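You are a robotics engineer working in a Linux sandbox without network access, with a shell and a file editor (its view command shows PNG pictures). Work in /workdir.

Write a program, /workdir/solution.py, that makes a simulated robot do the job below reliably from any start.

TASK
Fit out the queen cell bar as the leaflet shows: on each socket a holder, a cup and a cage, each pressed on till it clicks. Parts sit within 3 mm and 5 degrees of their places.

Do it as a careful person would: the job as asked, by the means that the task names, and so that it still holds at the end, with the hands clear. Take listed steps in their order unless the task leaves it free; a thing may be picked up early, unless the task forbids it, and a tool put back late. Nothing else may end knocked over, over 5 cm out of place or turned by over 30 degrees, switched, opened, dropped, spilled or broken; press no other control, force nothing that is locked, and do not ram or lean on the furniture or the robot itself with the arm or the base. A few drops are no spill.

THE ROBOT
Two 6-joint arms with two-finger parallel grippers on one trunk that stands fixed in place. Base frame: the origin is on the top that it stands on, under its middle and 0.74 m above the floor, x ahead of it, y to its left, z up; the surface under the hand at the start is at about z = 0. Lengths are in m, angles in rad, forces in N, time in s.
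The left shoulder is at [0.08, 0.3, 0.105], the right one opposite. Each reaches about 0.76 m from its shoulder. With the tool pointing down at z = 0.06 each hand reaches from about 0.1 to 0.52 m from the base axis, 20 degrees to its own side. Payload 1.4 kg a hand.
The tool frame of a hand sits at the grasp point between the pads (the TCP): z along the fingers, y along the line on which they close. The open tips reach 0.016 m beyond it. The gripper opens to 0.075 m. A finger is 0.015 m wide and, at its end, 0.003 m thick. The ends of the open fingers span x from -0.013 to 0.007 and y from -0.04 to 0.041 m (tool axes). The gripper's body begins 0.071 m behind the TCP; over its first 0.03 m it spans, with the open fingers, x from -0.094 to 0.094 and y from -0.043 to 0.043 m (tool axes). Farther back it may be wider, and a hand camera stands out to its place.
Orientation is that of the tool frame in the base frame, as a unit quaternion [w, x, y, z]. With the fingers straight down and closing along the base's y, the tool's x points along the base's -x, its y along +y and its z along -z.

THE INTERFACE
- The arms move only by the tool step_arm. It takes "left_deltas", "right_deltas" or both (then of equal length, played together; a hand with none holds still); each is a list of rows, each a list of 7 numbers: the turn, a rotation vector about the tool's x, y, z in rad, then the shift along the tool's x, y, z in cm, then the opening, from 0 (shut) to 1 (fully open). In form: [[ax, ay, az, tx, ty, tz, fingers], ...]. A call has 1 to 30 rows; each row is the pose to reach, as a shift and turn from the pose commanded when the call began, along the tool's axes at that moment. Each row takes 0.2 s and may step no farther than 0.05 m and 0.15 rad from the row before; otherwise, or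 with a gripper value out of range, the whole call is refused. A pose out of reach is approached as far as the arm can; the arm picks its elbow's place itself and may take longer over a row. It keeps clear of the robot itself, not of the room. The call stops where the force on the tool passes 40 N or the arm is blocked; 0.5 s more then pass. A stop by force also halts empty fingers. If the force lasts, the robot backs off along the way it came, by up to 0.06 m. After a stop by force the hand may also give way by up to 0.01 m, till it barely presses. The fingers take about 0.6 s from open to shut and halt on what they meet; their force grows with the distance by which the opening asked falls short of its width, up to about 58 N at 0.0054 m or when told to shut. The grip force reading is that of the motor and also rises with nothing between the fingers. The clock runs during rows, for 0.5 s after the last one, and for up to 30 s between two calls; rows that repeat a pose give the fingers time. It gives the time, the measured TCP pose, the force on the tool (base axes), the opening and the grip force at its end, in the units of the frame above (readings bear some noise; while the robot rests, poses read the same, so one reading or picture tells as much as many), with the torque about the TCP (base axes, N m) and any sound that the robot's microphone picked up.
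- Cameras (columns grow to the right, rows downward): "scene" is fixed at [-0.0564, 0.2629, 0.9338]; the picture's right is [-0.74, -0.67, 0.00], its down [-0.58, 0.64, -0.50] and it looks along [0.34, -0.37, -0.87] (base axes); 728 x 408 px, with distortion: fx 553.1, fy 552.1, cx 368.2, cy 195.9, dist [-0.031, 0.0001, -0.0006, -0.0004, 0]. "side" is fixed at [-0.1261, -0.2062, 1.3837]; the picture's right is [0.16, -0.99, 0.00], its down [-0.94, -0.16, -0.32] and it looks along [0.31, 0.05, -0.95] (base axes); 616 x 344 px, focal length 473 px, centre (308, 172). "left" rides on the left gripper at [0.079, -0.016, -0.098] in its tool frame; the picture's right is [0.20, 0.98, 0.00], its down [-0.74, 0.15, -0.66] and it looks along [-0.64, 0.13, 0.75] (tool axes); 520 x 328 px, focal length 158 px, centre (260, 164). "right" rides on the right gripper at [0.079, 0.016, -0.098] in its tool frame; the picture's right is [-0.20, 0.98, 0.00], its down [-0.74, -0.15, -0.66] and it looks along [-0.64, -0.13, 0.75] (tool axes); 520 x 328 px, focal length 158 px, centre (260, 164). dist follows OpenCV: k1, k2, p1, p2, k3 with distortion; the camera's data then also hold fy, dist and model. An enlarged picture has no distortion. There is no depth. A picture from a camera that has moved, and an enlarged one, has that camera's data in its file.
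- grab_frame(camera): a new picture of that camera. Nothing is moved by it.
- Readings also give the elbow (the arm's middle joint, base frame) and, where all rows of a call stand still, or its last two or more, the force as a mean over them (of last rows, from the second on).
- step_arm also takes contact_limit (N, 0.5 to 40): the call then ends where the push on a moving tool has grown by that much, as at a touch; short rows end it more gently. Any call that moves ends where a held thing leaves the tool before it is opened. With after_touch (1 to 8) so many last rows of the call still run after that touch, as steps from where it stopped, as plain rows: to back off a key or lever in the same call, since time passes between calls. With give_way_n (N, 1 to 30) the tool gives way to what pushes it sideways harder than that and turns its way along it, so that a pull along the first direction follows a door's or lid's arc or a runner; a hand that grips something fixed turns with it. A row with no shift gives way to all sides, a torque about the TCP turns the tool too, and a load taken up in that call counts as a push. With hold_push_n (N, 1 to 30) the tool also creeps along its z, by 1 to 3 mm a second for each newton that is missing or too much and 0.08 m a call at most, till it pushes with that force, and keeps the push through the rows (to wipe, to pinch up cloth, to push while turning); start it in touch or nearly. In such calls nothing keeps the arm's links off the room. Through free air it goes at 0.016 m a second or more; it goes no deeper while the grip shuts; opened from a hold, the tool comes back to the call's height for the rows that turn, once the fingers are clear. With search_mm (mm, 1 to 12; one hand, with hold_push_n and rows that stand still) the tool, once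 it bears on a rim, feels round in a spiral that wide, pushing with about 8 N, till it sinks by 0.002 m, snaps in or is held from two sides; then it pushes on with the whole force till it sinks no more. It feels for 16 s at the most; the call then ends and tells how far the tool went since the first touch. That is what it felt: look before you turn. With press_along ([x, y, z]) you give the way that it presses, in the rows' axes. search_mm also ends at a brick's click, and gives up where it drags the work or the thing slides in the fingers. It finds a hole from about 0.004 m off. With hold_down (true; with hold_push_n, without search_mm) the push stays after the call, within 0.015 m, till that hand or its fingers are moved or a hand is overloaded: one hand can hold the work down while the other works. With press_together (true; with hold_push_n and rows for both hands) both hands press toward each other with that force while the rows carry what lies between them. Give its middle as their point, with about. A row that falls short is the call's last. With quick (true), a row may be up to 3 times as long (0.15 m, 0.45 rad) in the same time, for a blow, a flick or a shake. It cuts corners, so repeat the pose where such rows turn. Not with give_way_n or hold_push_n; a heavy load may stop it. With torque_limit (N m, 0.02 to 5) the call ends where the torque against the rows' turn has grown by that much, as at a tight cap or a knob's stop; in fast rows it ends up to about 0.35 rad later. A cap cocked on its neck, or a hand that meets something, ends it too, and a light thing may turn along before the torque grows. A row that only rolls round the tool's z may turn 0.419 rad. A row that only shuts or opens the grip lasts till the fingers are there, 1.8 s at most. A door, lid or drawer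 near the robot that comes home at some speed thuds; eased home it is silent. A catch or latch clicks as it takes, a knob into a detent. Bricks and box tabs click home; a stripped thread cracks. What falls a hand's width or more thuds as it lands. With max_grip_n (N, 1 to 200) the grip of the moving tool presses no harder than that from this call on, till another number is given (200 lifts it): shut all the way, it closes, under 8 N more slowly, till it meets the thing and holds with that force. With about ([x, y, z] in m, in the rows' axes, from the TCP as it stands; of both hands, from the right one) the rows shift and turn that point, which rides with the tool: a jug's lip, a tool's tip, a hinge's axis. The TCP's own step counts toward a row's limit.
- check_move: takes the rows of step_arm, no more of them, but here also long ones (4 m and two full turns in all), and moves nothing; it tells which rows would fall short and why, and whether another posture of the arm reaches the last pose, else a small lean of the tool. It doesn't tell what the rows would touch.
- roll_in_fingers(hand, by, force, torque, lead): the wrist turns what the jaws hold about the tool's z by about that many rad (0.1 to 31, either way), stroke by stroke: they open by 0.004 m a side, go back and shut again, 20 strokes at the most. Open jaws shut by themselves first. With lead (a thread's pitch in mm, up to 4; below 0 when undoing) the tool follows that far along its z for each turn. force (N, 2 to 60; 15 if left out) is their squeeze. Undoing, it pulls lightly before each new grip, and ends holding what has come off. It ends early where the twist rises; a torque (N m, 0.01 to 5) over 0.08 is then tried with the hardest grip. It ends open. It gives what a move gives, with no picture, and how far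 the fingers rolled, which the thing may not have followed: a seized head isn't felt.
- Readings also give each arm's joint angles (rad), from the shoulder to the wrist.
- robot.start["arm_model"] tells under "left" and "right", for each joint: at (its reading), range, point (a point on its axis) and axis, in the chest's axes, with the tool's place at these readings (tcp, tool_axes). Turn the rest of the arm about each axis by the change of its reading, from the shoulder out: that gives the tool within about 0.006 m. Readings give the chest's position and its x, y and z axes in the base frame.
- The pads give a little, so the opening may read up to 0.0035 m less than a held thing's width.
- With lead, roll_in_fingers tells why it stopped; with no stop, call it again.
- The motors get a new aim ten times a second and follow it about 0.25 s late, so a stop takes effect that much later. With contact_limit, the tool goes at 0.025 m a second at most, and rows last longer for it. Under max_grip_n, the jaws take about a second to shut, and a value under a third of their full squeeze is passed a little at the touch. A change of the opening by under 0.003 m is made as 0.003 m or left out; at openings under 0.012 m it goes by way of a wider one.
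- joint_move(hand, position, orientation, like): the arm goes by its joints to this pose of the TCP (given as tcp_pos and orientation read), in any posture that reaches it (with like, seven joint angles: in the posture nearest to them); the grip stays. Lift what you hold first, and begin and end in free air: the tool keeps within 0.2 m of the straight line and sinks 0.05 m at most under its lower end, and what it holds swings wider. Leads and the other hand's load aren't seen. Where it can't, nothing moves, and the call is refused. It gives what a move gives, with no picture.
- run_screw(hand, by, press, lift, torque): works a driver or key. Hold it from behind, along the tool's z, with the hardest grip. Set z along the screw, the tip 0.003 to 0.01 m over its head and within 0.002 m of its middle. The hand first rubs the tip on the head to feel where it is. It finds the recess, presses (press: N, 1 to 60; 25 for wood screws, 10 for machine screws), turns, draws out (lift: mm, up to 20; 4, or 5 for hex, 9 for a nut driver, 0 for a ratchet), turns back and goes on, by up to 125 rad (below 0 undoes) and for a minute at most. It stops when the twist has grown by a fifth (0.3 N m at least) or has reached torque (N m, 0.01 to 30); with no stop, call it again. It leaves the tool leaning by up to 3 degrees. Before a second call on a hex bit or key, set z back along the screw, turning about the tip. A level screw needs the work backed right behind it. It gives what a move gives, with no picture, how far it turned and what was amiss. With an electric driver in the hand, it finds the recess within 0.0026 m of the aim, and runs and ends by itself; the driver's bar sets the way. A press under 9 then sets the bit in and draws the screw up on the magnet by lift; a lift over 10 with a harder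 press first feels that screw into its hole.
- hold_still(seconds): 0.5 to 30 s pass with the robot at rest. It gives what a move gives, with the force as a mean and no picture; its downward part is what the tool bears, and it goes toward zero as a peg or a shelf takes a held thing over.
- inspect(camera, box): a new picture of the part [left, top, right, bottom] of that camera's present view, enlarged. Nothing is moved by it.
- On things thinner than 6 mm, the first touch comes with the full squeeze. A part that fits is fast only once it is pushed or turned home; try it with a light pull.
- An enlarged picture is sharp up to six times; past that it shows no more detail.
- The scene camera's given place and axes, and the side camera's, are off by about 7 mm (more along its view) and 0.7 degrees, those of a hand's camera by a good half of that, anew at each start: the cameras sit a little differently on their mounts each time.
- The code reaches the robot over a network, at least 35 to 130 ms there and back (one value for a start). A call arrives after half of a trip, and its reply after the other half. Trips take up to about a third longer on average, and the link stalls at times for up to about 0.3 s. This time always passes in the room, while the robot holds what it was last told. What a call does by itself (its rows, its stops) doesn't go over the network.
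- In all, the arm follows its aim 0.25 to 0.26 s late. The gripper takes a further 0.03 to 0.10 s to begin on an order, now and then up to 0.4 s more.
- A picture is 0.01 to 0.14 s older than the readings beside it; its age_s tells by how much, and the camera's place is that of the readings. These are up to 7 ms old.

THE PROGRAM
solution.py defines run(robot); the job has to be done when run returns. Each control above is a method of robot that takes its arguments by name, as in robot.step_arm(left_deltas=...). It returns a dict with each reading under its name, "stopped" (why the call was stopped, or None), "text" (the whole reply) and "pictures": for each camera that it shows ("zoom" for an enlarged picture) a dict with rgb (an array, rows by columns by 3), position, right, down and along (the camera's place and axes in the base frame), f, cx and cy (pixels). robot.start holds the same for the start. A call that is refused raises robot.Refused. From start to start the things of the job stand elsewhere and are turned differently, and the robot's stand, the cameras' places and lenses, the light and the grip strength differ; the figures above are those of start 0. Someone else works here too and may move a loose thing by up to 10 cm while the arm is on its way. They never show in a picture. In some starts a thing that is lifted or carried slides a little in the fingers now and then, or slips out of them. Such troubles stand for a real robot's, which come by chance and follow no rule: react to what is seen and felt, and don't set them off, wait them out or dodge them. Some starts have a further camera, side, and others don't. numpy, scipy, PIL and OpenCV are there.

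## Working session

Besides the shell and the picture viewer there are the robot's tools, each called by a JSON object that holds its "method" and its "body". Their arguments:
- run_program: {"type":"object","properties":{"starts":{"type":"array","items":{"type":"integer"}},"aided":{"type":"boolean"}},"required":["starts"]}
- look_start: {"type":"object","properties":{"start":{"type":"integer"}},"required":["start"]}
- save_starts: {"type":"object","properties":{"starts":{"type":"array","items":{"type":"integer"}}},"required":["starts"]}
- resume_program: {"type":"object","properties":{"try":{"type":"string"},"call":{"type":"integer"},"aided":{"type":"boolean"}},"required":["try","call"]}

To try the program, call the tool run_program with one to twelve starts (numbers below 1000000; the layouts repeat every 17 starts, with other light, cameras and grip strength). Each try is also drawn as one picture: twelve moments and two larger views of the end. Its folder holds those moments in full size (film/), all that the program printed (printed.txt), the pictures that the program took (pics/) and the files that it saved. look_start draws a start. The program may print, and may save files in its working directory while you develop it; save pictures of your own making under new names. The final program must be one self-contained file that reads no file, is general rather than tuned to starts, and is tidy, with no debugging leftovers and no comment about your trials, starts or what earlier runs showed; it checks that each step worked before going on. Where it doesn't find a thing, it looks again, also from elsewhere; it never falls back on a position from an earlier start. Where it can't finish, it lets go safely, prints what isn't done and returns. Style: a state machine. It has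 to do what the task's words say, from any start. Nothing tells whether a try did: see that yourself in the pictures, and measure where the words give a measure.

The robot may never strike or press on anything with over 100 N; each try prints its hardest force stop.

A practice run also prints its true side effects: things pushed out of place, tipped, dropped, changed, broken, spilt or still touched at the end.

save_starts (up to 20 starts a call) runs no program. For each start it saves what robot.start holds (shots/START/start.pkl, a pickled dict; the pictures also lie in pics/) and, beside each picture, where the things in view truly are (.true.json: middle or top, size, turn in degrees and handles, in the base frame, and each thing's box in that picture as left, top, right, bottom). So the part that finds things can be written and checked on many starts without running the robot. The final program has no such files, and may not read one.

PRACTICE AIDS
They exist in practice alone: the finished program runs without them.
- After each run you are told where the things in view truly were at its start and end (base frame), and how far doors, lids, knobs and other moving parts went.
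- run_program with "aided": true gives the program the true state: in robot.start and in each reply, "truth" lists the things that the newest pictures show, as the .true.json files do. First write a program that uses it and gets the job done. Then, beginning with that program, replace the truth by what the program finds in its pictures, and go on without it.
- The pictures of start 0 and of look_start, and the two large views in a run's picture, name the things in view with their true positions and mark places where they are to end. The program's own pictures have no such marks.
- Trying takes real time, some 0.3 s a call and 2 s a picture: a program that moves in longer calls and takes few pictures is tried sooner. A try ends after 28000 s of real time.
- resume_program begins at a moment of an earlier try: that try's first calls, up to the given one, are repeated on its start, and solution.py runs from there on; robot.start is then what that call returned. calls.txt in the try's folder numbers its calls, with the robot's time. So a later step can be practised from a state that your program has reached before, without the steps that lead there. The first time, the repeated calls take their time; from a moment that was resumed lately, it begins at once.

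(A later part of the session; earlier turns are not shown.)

```bash
cd /workdir; cat src/e_finding.py src/f_room.py
```

```text
# ---------------------------------------------------------------- finding the bar and the parts

class Part:
    """A part in the room or in a tool's frame.

    evidence tells how surely its axis points to its top, tries how often it went down on each
    socket without a click, moves how often it was set down on the table.
    """

    def __init__(self, kind, centre, axis, evidence=0.0):
        self.kind, self.centre, self.axis, self.evidence = kind, centre, axis, evidence
        self.tries, self.moves = np.zeros(len(Bar.SOCKETS)), 0

    @property
    def ends(self):
        """Its foot and its top."""
        return self.centre + np.outer([-0.5, 0.5], self.axis) * self.kind.length

    @property
    def cylinder(self):
        return np.r_[self.centre, self.axis, self.kind.length / 2, self.kind.radius]

    def distance_to(self, parts):
        """From its middle to the nearest of these parts."""
        return cylinder_distance(self.centre, [part.cylinder for part in parts])

    def at(self, centre, axis):
        """The same part in another pose."""
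        part = copy.copy(self)
        part.centre, part.axis = centre, axis
        return part

    def in_tool(self, p, R):
        return self.at(R.T @ (self.centre - p), R.T @ self.axis)

    def between_pads(self):
        """The part, given in the tool's frame, once the fingers have centred and squared it."""
        square = [1, 0, 1] if abs(self.axis[1]) < 0.7 else [0, 1, 0]
        return self.at(self.centre * [1, 0, 1], unit(self.axis * square))

    def in_room(self, p, R):
        return self.at(p + R @ self.centre, R @ self.axis)


class Mosaic:
    """What a set of views shows of the table, laid on the plan."""

    def __init__(self, views):
        self.views, self.qualities = views, []
        self.free = np.zeros(Plan.SHAPE, np.float32)
        colours, pale, weights = 0.0, 0.0, np.full((2,) + Plan.SHAPE, 1e-3, np.float32)
        for view in views:
            layers, quality = from_above(view, [kind.name for kind in KINDS], 0.008)
            colours, weights[0] = colours + quality * np.array(layers), weights[0] + quality
            self.qualities.append((255 * quality).astype(np.uint8))
            layers, quality = from_above(view, ["holder"], Bar.TOP)
            pale, weights[1] = pale + quality * layers[0], weights[1] + quality
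            layers, quality = from_above(view, ["table"], 0.0)
            self.free = np.maximum(self.free, layers[0] * (quality > 0.02))
            view.layers.clear()
        self.bulky = cv2.morphologyEx((self.free < 0.5).astype(np.uint8), cv2.MORPH_OPEN, Plan.disc(0.05)) > 0
        self.colours, self.pale = dict(zip(KINDS, colours / weights[0])), pale / weights[1]

    def views_of(self, point, count):
        """The views that show a point best."""
        merits = [quality[Plan.cell(point)] / np.linalg.norm(view.place - point)
                  for view, quality in zip(self.views, self.qualities)]
        return [self.views[k].around(point) for k in np.argsort(merits)[::-1][:count] if merits[k] > 0]

    def bar(self):
        """The bar's fit, from its row of pale patches with table on either side; or None."""
        best = (0.0, None, None)
        for angle in np.radians(np.arange(-180, 0, 3)):
            along, across = stencil(angle, 0.19)
            gaps = np.abs(along % Bar.PITCH - Bar.PITCH / 2) < Bar.PITCH / 2 - Bar.PLATE
            patches = gaps & (along < Bar.HALF_LENGTH) & (across < Bar.HALF_WIDTH)
            dark = ~patches & (along < 0.19) & (across < 0.024)
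            score = mean_under(self.pale, patches / patches.sum() - 1.5 * dark / dark.sum())
            cell = np.unravel_index(score.argmax(), Plan.SHAPE)
            if score[cell] > best[0]:
                best = (score[cell], Plan.place(cell, Bar.TOP), spun(angle, 2))
        if best[0] < 0.15:
            return None
        views = sorted(self.views, key=lambda view: np.linalg.norm(view.place - best[1]))[:5]
        fit = Fit(views, Bar(), best[1], best[2], belief([0.006, 0.006, 0.003], [0.003, 0.003, 0.05]), reach=0.004)
        for view in views:
            view.layers.clear()
        return fit if fit.support > 0.3 else None

    def candidates(self, kind):
        """Places of the right colour and size for a kind of part, with the way that it may lie."""
        colour, found = self.colours[kind], []
        shapes = [(0.0, 0.0)] + [(a, kind.length / 2) for a in np.radians(np.arange(0, 180, 10)) if kind is CAGE]
        scores = []
        for angle, half in shapes:
            along, across = stencil(angle, half + kind.radius + 0.012)
            beyond = np.maximum(along - half, across - kind.radius) if half else np.hypot(along, across) - kind.radius
            inner, ring = beyond < -0.001, (beyond > 0.004) & (beyond < 0.011)
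            scores.append(mean_under(colour, inner / inner.sum() - 1.5 * ring / ring.sum())
                          + 0.2 * mean_under(self.free, ring / ring.sum()))
        which, score = np.argmax(scores, 0), np.max(scores, 0) * ~self.bulky
        while score.max() > 0.3 and len(found) < 12:
            cell = np.unravel_index(score.argmax(), Plan.SHAPE)
            angle, half = shapes[which[cell]]
            found.append((Plan.place(cell, 0.0), angle if half else None))
            Plan.draw(score, found[-1][0], heading(angle) * half, kind.radius + 0.004, 0)
        return found

    def parts(self, kinds, bar, blockers=()):
        """The parts of these kinds that are not on the bar, the largest first."""
        parts = []
        for kind in sorted(kinds, key=lambda kind: -kind.length):
            for place, angle in self.candidates(kind):
                views = self.views_of(place + UP * kind.radius, 3)
                on_bar = np.all(np.abs((place - bar.centre) @ bar.axes)[:2] < [Bar.HALF_LENGTH + 0.02, Bar.HALF_WIDTH])
                part = None if on_bar or not views else recognise(views, kind, place, 0.006, angle, blockers)
                if part and part.distance_to(parts) > 0.3 * kind.radius and part.distance_to(blockers) > 0.8 * kind.radius:
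                    parts.append(part)
        return parts


def stencil(angle, radius):
    """Distances along and across a line through the middle of a square of plan cells."""
    n = int(radius / Plan.CELL + 0.5)
    x, y = np.mgrid[-n:n + 1, -n:n + 1] * Plan.CELL
    return np.abs(x * np.cos(angle) + y * np.sin(angle)), np.abs(y * np.cos(angle) - x * np.sin(angle))


def mean_under(image, weights):
    return cv2.filter2D(image, -1, weights.astype(np.float32), borderType=cv2.BORDER_CONSTANT)


def recognise(views, kind, place, reach, angle=None, blockers=()):
    """The part that rests near place, standing or lying; None if there is none."""
    ground = place * [1, 1, 0] + UP * max(0.0, place[2] - kind.length / 2)
    full = np.arange(0, (2 if kind is HOLDER else 1) * np.pi, np.pi / 12)
    angles = full if angle is None else angle + np.array([0.0, -0.15, 0.15])
    best, fits = 0.0, []
    for tilt, favour in kind.attitudes:
        axes = np.sin(tilt) * heading(angles if abs(np.cos(tilt)) < 0.9 else np.zeros(1)) + np.cos(tilt) * UP
        poses, trials = [(ground + UP * kind.lowest(axis), frame_of(axis)) for axis in axes], []
        for view in views:
            trials.append(match_at_rest(view, kind, poses, reach, blockers))
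            if trials[-1][0] > 1.3:
                poses = [(poses[0][0], trials[-1][1].axes)]
        merit = favour * sum(merit for merit, _ in trials)
        if merit > best:
            best, fits = merit, [fit for merit, fit in trials if merit > 1.05 and fit.support > 0.55]
    fits = [fit for fit in fits if colour_share(fit.views[0], kind, fit.centre, fit.axis)
            > (0.15 + 0.15 * fit.axis[2] ** 2) * ramp(fit.support, 1.1, 0.8)]
    if not fits:
        return None
    axis = fits[0].axis
    evidence = 1.0 if kind is HOLDER else sum(top_evidence(fit) * np.sign(fit.axis @ axis) for fit in fits)
    return Part(kind, np.median([fit.centre for fit in fits], 0), axis if evidence >= 0 else -axis, abs(evidence))


def match_at_rest(view, kind, poses, reach, blockers):
    """(merit, fit) of the best of these resting poses; a lying cage may also slope."""
    height = poses[0][0][2]
    score, centre, axes = best_match(view, kind, poses, [reach, reach, 0.004], blockers)
    if kind is CAGE and abs(axes[2, 2]) < 0.5:
        poses = [(centre + UP * abs(slope) * 0.03, axes @ rot([turn, slope, 0]))
                 for turn in (0, -0.08, 0.08) for slope in (0, -0.1, 0.1, -0.22, 0.22)]
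        score, centre, axes = best_match(view, kind, poses, 0.004, blockers)
    if score < 0.2:
        return 0.0, None
    slope = 0.06 if kind is CAGE else 0.03
    fit = Fit([view], kind, centre, axes, belief([0.01, 0.01, 0.003], [slope, slope, 0.2]), blockers,
              expected=np.r_[centre[:2], height])
    return score + fit.support, fit


def colour_share(view, kind, centre, axis):
    """How much of a part's side, or of its upper rim, has the part's colour in a view."""
    spread = np.mgrid[-2:3, -2:3].reshape(2, -1).T / 2
    sideways = unit(np.cross(axis, centre - view.place))
    patches = [centre + spread @ [0.35 * kind.length * axis, 0.7 * kind.radius * sideways]]
    if is_standing(axis):
        patches.append(centre + UP * kind.length / 2 + heading(np.arange(12) * np.pi / 6) * (kind.bore + 0.0005))
    patches = [points[~view.hidden_by_hand(points)] for points in patches]
    return max(view.sample(view.layer(kind.name), view.project(points)[0]).mean() if len(points) else 0.0
               for points in patches)


def top_evidence(fit):
    """From -1 to 1, positive if the fit's axis points to the part's top: a cup's open end, a cage's closed one."""
    view, kind, axis = fit.views[0], fit.shape, fit.axis
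    end = np.sign((view.place - fit.centre) @ axis)
    middle = fit.centre + axis * end * kind.length / 2
    radii = np.r_[np.array([0.25, 0.5, 0.72]) * kind.bore, (kind.bore + kind.radius) / 2 - 0.0001]
    face = (radii[:, None, None] * heading(np.arange(0, 2 * np.pi, np.pi / 12))).reshape(-1, 3)
    points = middle + face @ frame_of(axis).T
    uv, depth = view.project(points)
    shown = view.inside(uv) & ~view.hidden_by_hand(points)
    rim = np.arange(len(face)) >= 72
    if (shown & ~rim).sum() < 36 or (shown & rim).sum() < 8:
        return 0.0
    size = kind.bore * view.f / depth.mean() * abs(unit(view.place - middle) @ axis)
    light = np.log(view.sample(cv2.GaussianBlur(view.layer("rgb")[..., 0], (0, 0), 0.1 + size / 24), uv) + 1)
    if is_standing(axis):
        hollow = (np.median(light[shown & rim]) - np.median(light[shown & ~rim])) / 0.16
    else:
        plane, inner = face[shown & ~rim] + UP, light[shown & ~rim]
        shading = plane @ np.linalg.lstsq(plane, inner, rcond=None)[0]
        hollow = np.ptp(np.percentile([inner, inner - shading], [8, 92], axis=1), axis=0).min() / (0.04 if kind is CUP else 0.085)
    DEV_H[:] = [size, hollow]  # DEV
    return float(end * ramp(size, 1.5, 12.0) * np.clip(np.log(max(hollow, 0.1)) * 1.5, -1, 1) * (1 if kind is CUP else -1))
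DEV_H, DEV_S = [0, 0], [0, 0, 0]  # DEV


def swung_cage(view, held):
    """A held cage that may have swung about the pads, as far as its outline shows."""
    part = held.in_room(view.tcp, view.tool)
    frame = np.column_stack([np.cross(view.tool[:, 1], part.axis), view.tool[:, 1], part.axis])
    lever = part.axis * (([0, 0, 0.009] - held.centre) @ held.axis)
    swings = [rot(frame[:, 1] * angle) for angle in np.linspace(-0.14, 0.14, 15)]
    poses = [(part.centre + lever - swing @ lever, swing @ frame) for swing in swings]
    score, centre, axes = best_match(view, CAGE, poses, [0.0, 0.0007, 0.0], frame=frame)
    at_pads = np.block([[np.eye(3), -skew(lever)], [np.zeros((3, 3)), np.eye(3)]])
    fit = Fit([view], CAGE, centre, axes, at_pads.T @ belief([0.0003, 0.0005, 0.0003], [0.01, 0.03, 0.1], frame) @ at_pads)
    DEV_S[:] = [score, fit.support, np.degrees(rotvec(fit.axes @ frame.T) @ frame[:, 1])]  # DEV
    return held.at(fit.centre, fit.axis).in_tool(view.tcp, view.tool) if score > 0.25 and fit.support > 0.6 else held


def slid_part(before, now, held):
    """A held part that may have slid along its axis from one view to another; None if it looks otherwise."""
    part, reach = held.in_room(before.tcp, before.tool), held.kind.length / 2 + 1.6 * held.kind.radius
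    grid = np.mgrid[reach - 0.05:reach:0.0003, -held.kind.radius:held.kind.radius:0.0005].reshape(2, -1).T
    points, frame = part.centre + grid @ [part.axis, before.tool[:, 1]], frame_of(part.axis)
    shown = held.kind.in_outline((points - part.centre) @ frame / 1.06, (before.place - part.centre) @ frame / 1.06)
    points = points[shown & before.inside(before.project(points)[0]) & ~before.hidden_by_hand(points, 0.0012)]
    pattern = before.sample(before.layer("strokes"), before.project(points)[0])
    slides = np.arange(-0.006, 0.0101, 0.0002)
    moved = now.tcp + ((points - before.tcp) @ before.tool + slides[:, None, None] * held.axis) @ now.tool.T
    likeness = (now.sample(now.layer("strokes"), now.project(moved)[0]) * pattern).sum((1, 2)) / (pattern ** 2).sum()
    best = np.argmax(likeness - 5 * np.abs(slides))
    DEV_H[:] = [likeness[best], likeness[np.abs(slides - slides[best]) > 0.0015].max(), slides[best] * 1e3]  # DEV
    return held.at(held.centre + slides[best] * held.axis, held.axis) if likeness[best] > 0.3 else None


def fine_calibration(chains, mosaic, bar, parts):
    """Improve the arms' errors, and the places of the bar and the parts, on their edges in every view."""
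    adjustment = Adjustment(chains)
    for part in parts:
        rest = part.kind.lowest(part.axis)
        mark = adjustment.add_mark(part.kind.name, np.r_[part.centre[:2], rest], 0.004 if part.kind is CAGE else 0.001)
        for view in mosaic.views_of(part.centre, 8):
            score, centre, axes = best_match(view, part.kind, [(part.centre, frame_of(part.axis))], [0.014, 0.014, 0.004])
            fit = Fit([view], part.kind, centre, axes, belief(0.006, 0.06))
            if score > 0.35 and fit.support > 0.8:
                adjustment.add_sighting(view, mark, fit.centre, 0.003, 0.03 if part.kind is CAGE else 1.0)
    sockets = bar.centre + np.outer(Bar.SOCKETS, bar.axes[:, 0])
    marks = [adjustment.add_mark("socket", np.r_[place[:2], Bar.TOP], 0.0005) for place in sockets]
    for view in mosaic.views:
        shown = view.inside(view.project(sockets)[0], 20) & ~view.hidden_by_hand(sockets)
        shown &= unit(sockets - view.place)[:, 2] < -0.55
        if shown.sum() > 1:
            score, centre, axes = best_match(view, Bar(), [(bar.centre, bar.axes)], [0.014, 0.014, 0.008])
            fit = Fit([view], Bar(), centre, axes, belief(0.006, 0.02), reach=0.003)
            for k in np.flatnonzero(shown & (score > 0.3) & (fit.support > 0.6)):
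                adjustment.add_sighting(view, marks[k], fit.centre + fit.axes[:, 0] * Bar.SOCKETS[k], 0.003, 0.02)
        view.layers.clear()
    adjustment.solve(5)
    for view in mosaic.views:
        view.update()
    for part, mark in zip(parts, adjustment.marks):
        part.centre = mark["place"]
    return adjustment


# ---------------------------------------------------------------- the room

def hand_spheres(chain, gap, held=None):
    """The gripper, and the part that it holds, as rows of (x, y, z, radius) in the tool frame."""
    rows = []
    for z in (0.0145, 0.006, -0.004, -0.015, -0.028, -0.045):
        r = finger_thickness(z) / 2
        rows += [(x, side * (gap / 2 + r), z, r)
                 for x in np.linspace(0.007 - r, finger_back(z) + 1.4 * r, 3) for side in (-1, 1)]
    rows += [(x, y, -0.071, 0.010) for x in (0.0, -0.03, -0.06, -0.09) for y in (-0.036, 0.0, 0.036)]
    rows += [(x, y, -0.092, 0.018) for x in (-0.008, -0.08) for y in (-0.026, 0.026)]
    rows += [(-0.044, 0.0, z, 0.036) for z in (-0.105, -0.135, -0.165)]
    camera = np.array([0.087, np.sign(chain.given_mount[0][1]) * 0.017, -0.107])
    rows += [(*camera, 0.025), (0.05, camera[1] / 2, -0.115, 0.022), (0.015, 0.0, -0.115, 0.022)]
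    if held:
        ends = np.linspace(-1, 1, 4) * (held.kind.length / 2 - 0.7 * held.kind.radius)
        rows += [(*(held.centre + held.axis * end), held.kind.radius) for end in ends]
    return np.array(rows)


def cylinder(start, end, radius, overhang=0.0):
    return np.r_[(start + end) / 2, unit(end - start), np.linalg.norm(end - start) / 2 + overhang, radius]


def cylinder_distance(points, cylinders):
    """Signed distance from each point to the nearest of these cylinders."""
    if not len(cylinders):
        return np.ones(points.shape[:-1])
    cylinders, flat = np.array(cylinders, np.float32), points.reshape(-1, 3).astype(np.float32)
    centres, axes = cylinders[:, :3], cylinders[:, 3:6]
    along = axes @ flat.T - (centres * axes).sum(1)[:, None]
    square = (flat ** 2).sum(1) - 2 * centres @ flat.T + (centres ** 2).sum(1)[:, None]
    radial = np.sqrt(np.maximum(square - along ** 2, 0)) - cylinders[:, 7:]
    return corner_distance(radial, np.abs(along) - cylinders[:, 6:7]).min(0).reshape(points.shape[:-1])


def upper_arm_distance(points, joints):
    """From points to the middle line of the upper arm, for each of a stack of postures."""
    upper, offsets = (joints[:, 2] - joints[:, 1])[:, None], points - joints[:, 1:2]
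    share = np.clip((offsets * upper).sum(-1, keepdims=True) / (upper ** 2).sum(-1, keepdims=True), 0, 1)
    return np.linalg.norm(offsets - share * upper, axis=-1)


def corner_distance(a, b):
    """Signed distance to a body from the distances to two of its faces that meet at right angles."""
    return np.sqrt(np.maximum(a, 0) ** 2 + np.maximum(b, 0) ** 2) + np.minimum(np.maximum(a, b), 0)


class Room:
    """The bar with what is on it, the loose parts, and all else that the arms keep clear of."""

    LOW = 0.022        # height of the cradle and of other flat things
    LEAN = 1.9         # how steeply the leaflet rises behind its foot
    VOXEL = 0.01

    def __init__(self, arms):
        self.arms, self.loose = arms, []
        self.filled = np.zeros(len(Bar.SOCKETS), int)     # how many parts each socket bears

    def chart(self, free, bar):
        """Take the bar's place, and the obstacles from the cells that were seen to be table."""
        self.bar_axes = spun(np.arctan2(bar.axes[1, 0], bar.axes[0, 0]), 2)
        self.sockets = np.r_[bar.centre[:2], Bar.TOP] + np.outer(Bar.SOCKETS, self.bar_axes[:, 0])
        cells = Plan.points(0.0)
        off_bar = np.abs((cells - bar.centre) @ self.bar_axes)[..., :2] - Bar.CRADLE
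        blocked = ((free < 0.5) & (off_bar.max(-1) > 0.006)).astype(np.uint8)
        for part in self.loose:
            Plan.draw(blocked, part.centre, part.axis * part.kind.length / 2, part.kind.radius + 0.008, 0)
        blocked = cv2.morphologyEx(blocked, cv2.MORPH_OPEN, Plan.disc(0.007))
        low = (blocked > 0) | (off_bar.max(-1) < 0.004)
        self.low = (ndimage.distance_transform_edt(~low) - ndimage.distance_transform_edt(low)) * Plan.CELL

        # What is bulky is tall. Walls go on beside the robot; all else rises from its near edge.
        tall = cv2.morphologyEx(blocked, cv2.MORPH_OPEN, np.ones((33, 33))) > 0
        near = Plan.cell(np.array([0.26, 0.0]))[0]
        tall[:near] = tall[near]
        heights, height = np.zeros(Plan.SHAPE), tall[0] * 1.0
        for row in range(Plan.SHAPE[0]):
            heights[row] = height = (height + self.LEAN * Plan.CELL) * tall[row]
        stride = int(self.VOXEL / Plan.CELL + 0.5)
        heights = ndimage.maximum_filter(heights, (1, 21))[::stride, ::stride]
        self.tall = ndimage.distance_transform_edt(heights[..., None] <= np.arange(55) * self.VOXEL) * self.VOXEL

    def part_on(self, socket, kind):
        return Part(kind, self.sockets[socket] + UP * (kind.seat - Bar.TOP), UP)

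    def fitted(self):
        """All that stands on the bar."""
        return [self.part_on(k, kind) for k, count in enumerate(self.filled) for kind in KINDS[:count] or (STUD,)]

    def fixtures(self, arm, socket):
        """The robot's own body, and the stacks on all sockets but the given one."""
        cylinders = [cylinder(np.array([-0.012, 0.0, 0.0]), np.array([-0.012, 0.0, 0.8]), 0.04),
                     cylinder(np.array([0.005, -0.3, 0.035]), np.array([0.005, 0.3, 0.035]), 0.025)]
        for other in self.arms:
            cylinders.append(cylinder(other.chain.base, other.chain.base + UP * 0.15, 0.043))
            if other is not arm:
                tcp, _, joints, _ = other.chain.true_frames(other.home)
                cylinders += [cylinder(joints[1], joints[2], 0.04, 0.03), cylinder(joints[2], joints[3], 0.045, 0.03),
                              cylinder(joints[3], tcp, 0.1, 0.02)]
        for k, count in enumerate(self.filled):
            top = ((STUD,) + KINDS)[count]
            if k != socket:
                cylinders.append(cylinder(self.sockets[k], self.part_on(k, top).centre + UP * top.length / 2, 0.0115))
        return cylinders

    def distances(self, points, fixtures, ignore=None):
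        """From points to the firm things, and to the loose and the low ones."""
        voxels = np.moveaxis(points - np.r_[Plan.CORNER, 0], -1, 0) / self.VOXEL
        firm = ndimage.map_coordinates(self.tall, voxels, order=1, mode="nearest") - 0.008
        parts = [part.cylinder for part in self.loose if part is not ignore]
        low = corner_distance(self.low[Plan.cell(points)], points[..., 2] - self.LOW)
        return np.minimum(firm, cylinder_distance(points, fixtures)), np.minimum(low, cylinder_distance(points, parts))

    def hiddenness(self, arm, postures, targets, ignore, socket):
        """From 0 to 1, how much of a part at each target is hidden from the camera in each posture."""
        p, R, joints, _ = arm.chain.true_frames(postures)
        sight = unit(p + R @ arm.chain.mount()[0] - targets)
        points = targets[:, None] + sight[:, None] * np.arange(0.012, 0.12, 0.007)[:, None]
        firm, loose = self.distances(points, self.fixtures(arm, socket), ignore)
        return ramp(np.min([firm, loose, upper_arm_distance(points, joints) - 0.035], (0, 2)), 0.003, -0.004)

    def clearances(self, arm, postures, spheres, ignore=None, socket=None):
        """For each posture: the arm's distance to the table, to firm things and to loose ones."""
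        fixtures, results = self.fixtures(arm, socket), [np.zeros((3, 0))]
        radii = np.r_[spheres[:, 3], 0.04, 0.04, 0.035, 0.035, 0.04]
        for first in range(0, len(postures), 100):
            p, R, joints, _ = arm.chain.true_frames(postures[first:first + 100])
            hand = p[:, None] + spheres[:, :3] @ R.swapaxes(1, 2)
            links = np.array([[0, 0, 1], [0, 1, 0], [1 / 3, 2 / 3, 0], [2 / 3, 1 / 3, 0], [1, 0, 0]]) @ joints[:, 2:5]
            points = np.concatenate([hand, links], 1)
            firm, loose = self.distances(points, fixtures, ignore)
            own = upper_arm_distance(hand, joints) - np.where(spheres[:, 0] > 0.04, 0.02, 0.035)
            firm[:, :len(spheres)] = np.minimum(firm[:, :len(spheres)], own)
            results.append((np.array([points[..., 2], firm, loose]) - radii).min(-1))
        return np.hstack(results)

    def route(self, arm, goal, spheres):
        """Postures between which the arm goes straight by its joints to goal; None if there is no way."""
        ends = np.array([arm.q, goal])
        at_ends = self.clearances(arm, ends, spheres).min(0)
        weights = np.array([0.35, 0.35, 0.3, 0.2, 0.18, 0.09])     # m of travel for a rad

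        def length(a, b):
            return np.linalg.norm((a - b) * weights, axis=-1)

        def safe(a, b, margin):
            steps = np.linspace(0, 1, int(length(a, b).max() / 0.015) + 3)[:, None, None]
            postures = (a + (b - a) * steps).reshape(-1, 6)
            needed = np.minimum((at_ends[:, None] - 0.004 + 0.25 * length(postures, ends[:, None])).min(0), margin)
            return (self.clearances(arm, postures, spheres).min(0) > needed).reshape(len(steps), -1).all(0)

        if safe(ends[:1], ends[1:], 0.022)[0]:
            return [goal]
        for margin, spread in ((0.022, 0.2), (0.015, 0.35), (0.008, 0.5)):
            stops = []
            for end in ends:
                near = end + RANDOM.normal(0, spread, (250, 6)) * [0.7, 1, 1, 1, 0.7, 1] * RANDOM.uniform(0.4, 1.4, (250, 1))
                near = near[arm.chain.slack(near) > 0.03]
                room = self.clearances(arm, near, spheres).min(0)
                near = near[np.argsort(length(near, end) - 2.5 * np.minimum(room, 0.06))[:30]]
                stops.append(np.vstack([end, near[safe(end[None], near, margin)]]))
            a, b = np.repeat(stops[0], len(stops[1]), 0), np.tile(stops[1], (len(stops[0]), 1))
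            order = np.argsort(length(ends[0], a) + length(a, b) + length(b, goal))
            for batch in (order[:10], order[10:40], RANDOM.permutation(order[40:])[:80]):
                good = batch[safe(a[batch], b[batch], margin)] if len(batch) else []
                if len(good):
                    return [a[good[0]], b[good[0]], goal]
        return None
```

```bash
cd /workdir; cat src/g_planner.py
```

```text
# ---------------------------------------------------------------- choosing picks and puts

BEARINGS = np.arange(24) * np.pi / 12
TILTS = np.radians([0, 15, -15, 30, -28, 44, -38])
TURNING_TILT = TILTS[5]      # a part taken like this is stood up by tilting the tool the other way
HOVER, SOCKET_HOVER = 0.045, 0.03


class Stance:
    """A pose of one arm's tool that is approached from rise above it."""

    def __init__(self, arm=None, p=None, R=None, gap=None, rise=None, cost=np.inf, socket=None):
        self.arm, self.p, self.R, self.gap, self.rise, self.cost, self.socket = arm, p, R, gap, rise, cost, socket

    def hover(self):
        return self.arm.chain.readings_for(self.arm.above(self.p, self.R, self.rise), self.R)

    def is_clear(self, leeway=0.0):
        return self.arm.clear_of_body(self.p, self.R, self.rise, leeway)


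def headroom(held, R):
    """How far the tool must rise for its fingertips to be well over the part that they are on."""
    return max(HOVER, R[2] @ (held.centre - TIP * [0, 0, 1]) + held.kind.lowest(R @ held.axis) + 0.025)


def grasp_point(kind, centre, axis, R, gap, offset=0.0):
    """Where the TCP goes to take a part with the tool's axes at R.

    The grip is offset from the usual one: toward the camera on a lying part, downward on a standing one.
    """
    x, y = R[..., 0], R[..., 1]
    down = unit(y * y[..., 2:] - UP)
    slope = (down * x).sum(-1)
    pad = np.interp(slope, [-0.57, 0, 0.57], [-0.004, 0.0005, 0.006])
    corner = np.maximum((0.007 - pad) * slope, (-0.005 - pad) * slope)
    lying = np.minimum(kind.radius - kind.tips[1], kind.radius - 0.0005 - (gap / 2 + 0.002) * np.abs(y[..., 2]))
    depth = np.where(is_standing(axis), kind.length / 2 - kind.tips[0], lying) - corner
    along = (-UP if is_standing(axis) else axis * np.sign(x @ axis)[..., None]) * np.asarray(offset)[..., None]
    return centre + along + down * depth[..., None] - x * pad[..., None] - R[..., 2] * 0.0165


def tilt_for(held, pitch):
    """The tool's tilt at which a held part leans by pitch from upright toward the camera."""
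    return wrapped(pitch - np.arctan2(held.axis[0], -held.axis[2]))


class Planner:
    """Finds the cheapest next move for one kind of part, in the room as it is now.

    A part goes onto its socket from a standing start, so one that lies is first stood up on a
    free spot; one that can't be stood up as it lies is first laid down another way.
    """

    STEP = 3.0       # what one more pick and put costs

    def __init__(self, room, kind, shunned, tries):
        self.room, self.kind, self.shunned = room, kind, shunned
        self.gap = 2 * kind.radius + 0.012
        self.sockets = np.flatnonzero(room.filled == KINDS.index(kind))
        self.reluctance = 8 * self.STEP * (tries[self.sockets] - tries[self.sockets].min())
        grid = np.mgrid[0.11:0.48:0.028, -0.62:0.62:0.028, 0.008:0.009].reshape(3, -1).T
        space = np.minimum(*room.distances(grid, room.fixtures(room.arms[0], None)))
        self.spots = grid[space > 0.022 + kind.length / 3] * [1, 1, 0]
        self.detour = 2.0 * np.linalg.norm(self.spots[:, None] - room.sockets[self.sockets], axis=-1).min(1)

    def rate(self, arm, p, R, gap, rise, ignore=None, socket=None, watched=None):
        """The cost of each of these poses, from what it comes near and how well the watched point shows.

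        It is infinite where the pose can't be taken.
        """
        postures = arm.chain.readings_for(np.array([p, arm.above(p, R, rise)]), R)
        slack = (arm.chain.slack(postures) + [[0.0], [0.02]]).min(0)
        cost, reached = np.full(len(p), np.inf), slack > 0.035
        spheres = hand_spheres(arm.chain, gap)
        table, firm, loose = self.room.clearances(arm, postures[0, reached], spheres, ignore, socket)
        cost[reached] = (ramp(slack[reached], 0.2, 0.03) + 1.5 * ramp(firm, 0.02, 0) + ramp(loose, 0.007, 0)
                         + 8 * ramp(loose, 0, -0.006) + np.where((table > -0.001) & (firm > 0) & (loose > -0.008), 0, np.inf))
        if watched is not None:
            reached = cost < np.inf
            targets = np.broadcast_to(watched, p.shape)[reached]
            cost[reached] += 4 * self.STEP * self.room.hiddenness(arm, postures[0, reached], targets, ignore, socket)
        for other, posture, barred in self.shunned:
            if other is arm:
                distance = np.linalg.norm(postures[1, reached] - posture, axis=1)
                cost[reached] += (np.where(distance < 0.07, np.inf, np.exp(-(distance / 0.3) ** 2)) if barred
                                  else 3 * np.exp(-(distance / 0.2) ** 2))
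        return cost

    def insertion(self, arm, held):
        """The best way to press a held part onto a socket that the robot finds clear of its body."""
        tilt, best = tilt_for(held, 0.0), Stance()
        if not TILTS.min() - 0.1 < tilt < TILTS.max() or abs(held.axis[1]) > 0.1:
            return best
        bearings = np.arange(48) * np.pi / 24
        R = tool_axes(bearings, tilt)
        seats = [self.room.part_on(socket, self.kind) for socket in self.sockets]
        costs = np.array([self.rate(arm, seat.centre - R @ held.centre, R, self.gap, SOCKET_HOVER, socket=socket,
                                    watched=seat.ends[0] + UP * 0.012) for socket, seat in zip(self.sockets, seats)])
        costs += 0.6 * np.abs(heading(bearings) @ self.room.bar_axes[:, 0]) + 12 * max(abs(tilt) - 0.07, 0)
        costs += self.reluctance[:, None]
        for i, k in zip(*np.unravel_index(np.argsort(costs, axis=None), costs.shape)):
            if costs[i, k] >= best.cost:
                break
            stance = Stance(arm, seats[i].centre - R[k] @ held.centre, R[k], self.gap, SOCKET_HOVER, costs[i, k], self.sockets[i])
            if not stance.is_clear(0.004):
                stance.cost += self.STEP if stance.is_clear(0.001) else np.inf
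            best = min(best, stance, key=lambda stance: stance.cost)
        if self.kind is CAGE and best.cost < np.inf:      # it may have to be tried on every socket
            best.cost += np.clip(costs.min(1)[self.reluctance == 0] - best.cost, 0, self.STEP).mean()
        return best

    def grip(self, axis, tilt, offset):
        """How a part sits in the tool that takes it so."""
        part, R = Part(self.kind, np.zeros(3), axis), tool_axes(0.0, tilt)
        return part.in_tool(grasp_point(self.kind, part.centre, axis, R, self.gap, offset), R)

    def over_spots(self, arm, held, tilt, spots, picking=True):
        """Poses, by spot and bearing, in which a held part rests on the table; and their costs."""
        R = tool_axes(BEARINGS, tilt)
        p = spots[:, None] + UP * self.kind.lowest(R[0] @ held.axis) - R @ held.centre
        spheres = hand_spheres(arm.chain, self.gap)
        short = max(0.0, (spheres[:, 3] - spheres[:, :3] @ R[0, 2]).max() - p[0, 0, 2])
        p[..., 2] += short
        watched = (p + R @ held.centre).reshape(-1, 3) if picking else None
        cost = self.rate(arm, p.reshape(-1, 3), np.tile(R, (len(spots), 1, 1)), self.gap, headroom(held, R[0]), watched=watched)
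        return p, R, cost.reshape(p.shape[:2]) + (150 * short if short < 0.007 else np.inf)

    @cached_property
    def from_standing(self):
        """What it costs to fit a part that stands on each spot."""
        costs, tilts = [], np.tile(TILTS, len(self.kind.drops))
        grips = [self.grip(UP, tilt, drop) for drop in self.kind.drops for tilt in TILTS]
        for arm in self.room.arms:
            fits = np.array([self.insertion(arm, grip).cost for grip in grips]) + np.arange(len(grips)) // len(TILTS)
            picks = {k: self.over_spots(arm, grips[k], tilts[k], self.spots)[2].min(1) + abs(tilts[k])
                     for k in np.argsort(fits)[:1 if fits[0] < 2 else 3] if fits[k] < np.inf}
            if picks:
                costs.append(np.min([pick + fits[k] for k, pick in picks.items()], 0))
                if 0 not in picks:
                    costs.append(self.over_spots(arm, grips[0], 0.0, self.spots)[2].min(1) + self.STEP + costs[-1].min())
        return np.min(costs + [np.full(len(self.spots), np.inf)], 0) + self.detour

    @cached_property
    def from_lying(self):
        """The same for a part that lies on each spot with its top toward each bearing."""
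        grip = self.grip(heading(0.0), TURNING_TILT, self.kind.offsets[0])
        return np.min([self.over_spots(arm, grip, TURNING_TILT, self.spots)[2] + TURNING_TILT
                       + self.standing_up(arm, grip).cost for arm in self.room.arms], 0) + self.detour[:, None]

    def best_spot(self, arm, held, tilt, ahead):
        """The best put on the table at this tilt, given the cost ahead by spot and bearing."""
        best, order = Stance(), np.argsort(ahead.min(1))
        for first in range(0, len(order), 30):
            spots = order[first:first + 30]
            if ahead[spots[0]].min() + self.STEP + 0.3 >= best.cost:
                break
            p, R, cost = self.over_spots(arm, held, tilt, self.spots[spots], picking=False)
            cost += ahead[spots] + self.STEP
            spot, bearing = np.unravel_index(cost.argmin(), cost.shape)
            if cost.min() < best.cost:
                best = Stance(arm, p[spot, bearing], R[bearing], self.gap, headroom(held, R[0]), cost.min())
        return best

    def standing_tilt(self, held):
        """The tilt at which to stand a held part on the table, and how far from upright it is then."""
        tilt = np.clip(tilt_for(held, 0.0), self.kind.least_tilt, TURNING_TILT)
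        return tilt, angle_between(tool_axes(0.0, tilt) @ held.axis, UP)

    def standing_up(self, arm, held):
        tilt, lean = self.standing_tilt(held)
        if lean > self.kind.most_lean:
            return Stance()
        return self.best_spot(arm, held, tilt, self.from_standing[:, None] + 3 * lean)

    def laying_down(self, arm, held):
        tilts = np.radians(np.arange(-38, 45, 2))
        slopes = np.abs((tool_axes(0.0, tilts) @ held.axis)[:, 2])
        k = np.argmin(slopes + 0.02 * np.abs(tilts))
        if slopes[k] > 0.45:
            return Stance()
        axis = tool_axes(0.0, tilts[k]) @ held.axis
        turn = int(np.rint(np.arctan2(axis[1], axis[0]) / BEARINGS[1]))
        return self.best_spot(arm, held, tilts[k], np.roll(self.from_lying, -turn, 1))

    def put(self, arm, held, may_insert=True):
        """The best place for a held part; its cost includes all that is still to do with the part."""
        best = self.insertion(arm, held) if may_insert else Stance()
        for steps, way in enumerate((self.standing_up, self.laying_down), 1):
            if best.cost > steps * self.STEP and len(self.spots):
                best = min(best, way(arm, held), key=lambda stance: stance.cost)
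        return best

    def grasps(self, arm, part):
        """The ways in which an arm can take a part, the cheapest for each way of holding it."""
        kind, toward = self.kind, np.arctan2(part.axis[1], part.axis[0])
        if is_standing(part.axis):
            families = [(BEARINGS, 2 * kind.radius, drop, k, [0.0]) for k, drop in enumerate(kind.drops)]
        else:
            leans = np.radians([0, 10, -10, 18, -18])
            families = [([toward + turn], 2 * kind.radius, offset, 0.6 * (k > 0), leans)
                        for turn in (0, np.pi) for k, offset in enumerate(kind.offsets)]
            if kind is CUP:       # out of a tight place, it is taken by its two faces or by one end
                families.append(([toward + np.pi / 2, toward - np.pi / 2], kind.length, 0.0, 1.5, [0.0]))
                families += [(toward + turn + np.array([0, 0.35, -0.35]), 2 * kind.radius, offset, 2.0, leans)
                             for turn in (0, np.pi) for offset in (0.0065, -0.0065)]
        stances = []
        for bearings, width, offset, extra, leans in families:
            if extra > 1 and any(stance.cost < extra for stance in stances):
                break
            bearing, lean, tilt = (a.ravel() for a in np.meshgrid(bearings, leans, TILTS))
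            R = Rotation.from_rotvec(np.outer(lean, part.axis)).as_matrix() @ tool_axes(bearing, tilt)
            for gap, narrow in ((width + 0.012, 0.0), (width + 0.006, 0.7)):
                p = grasp_point(kind, part.centre, part.axis, R, gap, offset * ((tilt > 0.6) | (kind is CAGE or extra > 0)))
                rise = headroom(part.in_tool(p[0], R[0]), R[0])
                cost = self.rate(arm, p, R, gap, rise, ignore=part, watched=part.centre)
                cost += np.maximum(tilt, -2 * tilt) + (lean * 0.06 / kind.radius) ** 2
                if not is_standing(part.axis):
                    cost += 2 * np.abs(np.sin(2 * (bearing - toward)))
                    cost += self.STEP * ramp(tilt, 0, -0.5) * (part.evidence < 0.3)     # only an end shows which is its top
                for k in np.arange(len(TILTS)) + len(TILTS) * cost.reshape(-1, len(TILTS)).argmin(0):
                    if cost[k] < np.inf:
                        stances.append(Stance(arm, p[k], R[k], gap, rise, cost[k] + extra + narrow))
        return stances

    def least_ahead(self, held):
        """A lower bound on what put() costs."""
        tilt, lean = self.standing_tilt(held)
        if lean > self.kind.most_lean:
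            return 2 * self.STEP + 1.2
        return min(12 * max(abs(tilt) + lean - 0.07, 0), self.STEP + 0.3 + 3 * lean)

    def pick(self, parts, active):
        """(part, stance) of the best pick, or None; the arm that is out already is preferred."""
        options = []
        for part in parts:
            for arm in self.room.arms:
                for stance in self.grasps(arm, part):
                    stance.cost += 0.5 * (arm is not active) + np.linalg.norm(stance.p - arm.pose()[0])
                    held = part.in_tool(stance.p, stance.R).between_pads()
                    options.append((stance.cost + self.least_ahead(held), part, stance, held))
        best, least, known = None, np.inf, {}
        for bound, part, stance, held in sorted(options, key=lambda option: option[0]):
            if bound + 0.5 > least:
                break
            key = (stance.arm.side, *np.rint(held.axis * 8), np.rint(held.centre @ held.axis / 0.008))
            if key not in known:
                known[key] = self.put(stance.arm, held).cost
            if stance.cost + known[key] < least:
                best, least = (part, stance), stance.cost + known[key]
        return best
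```

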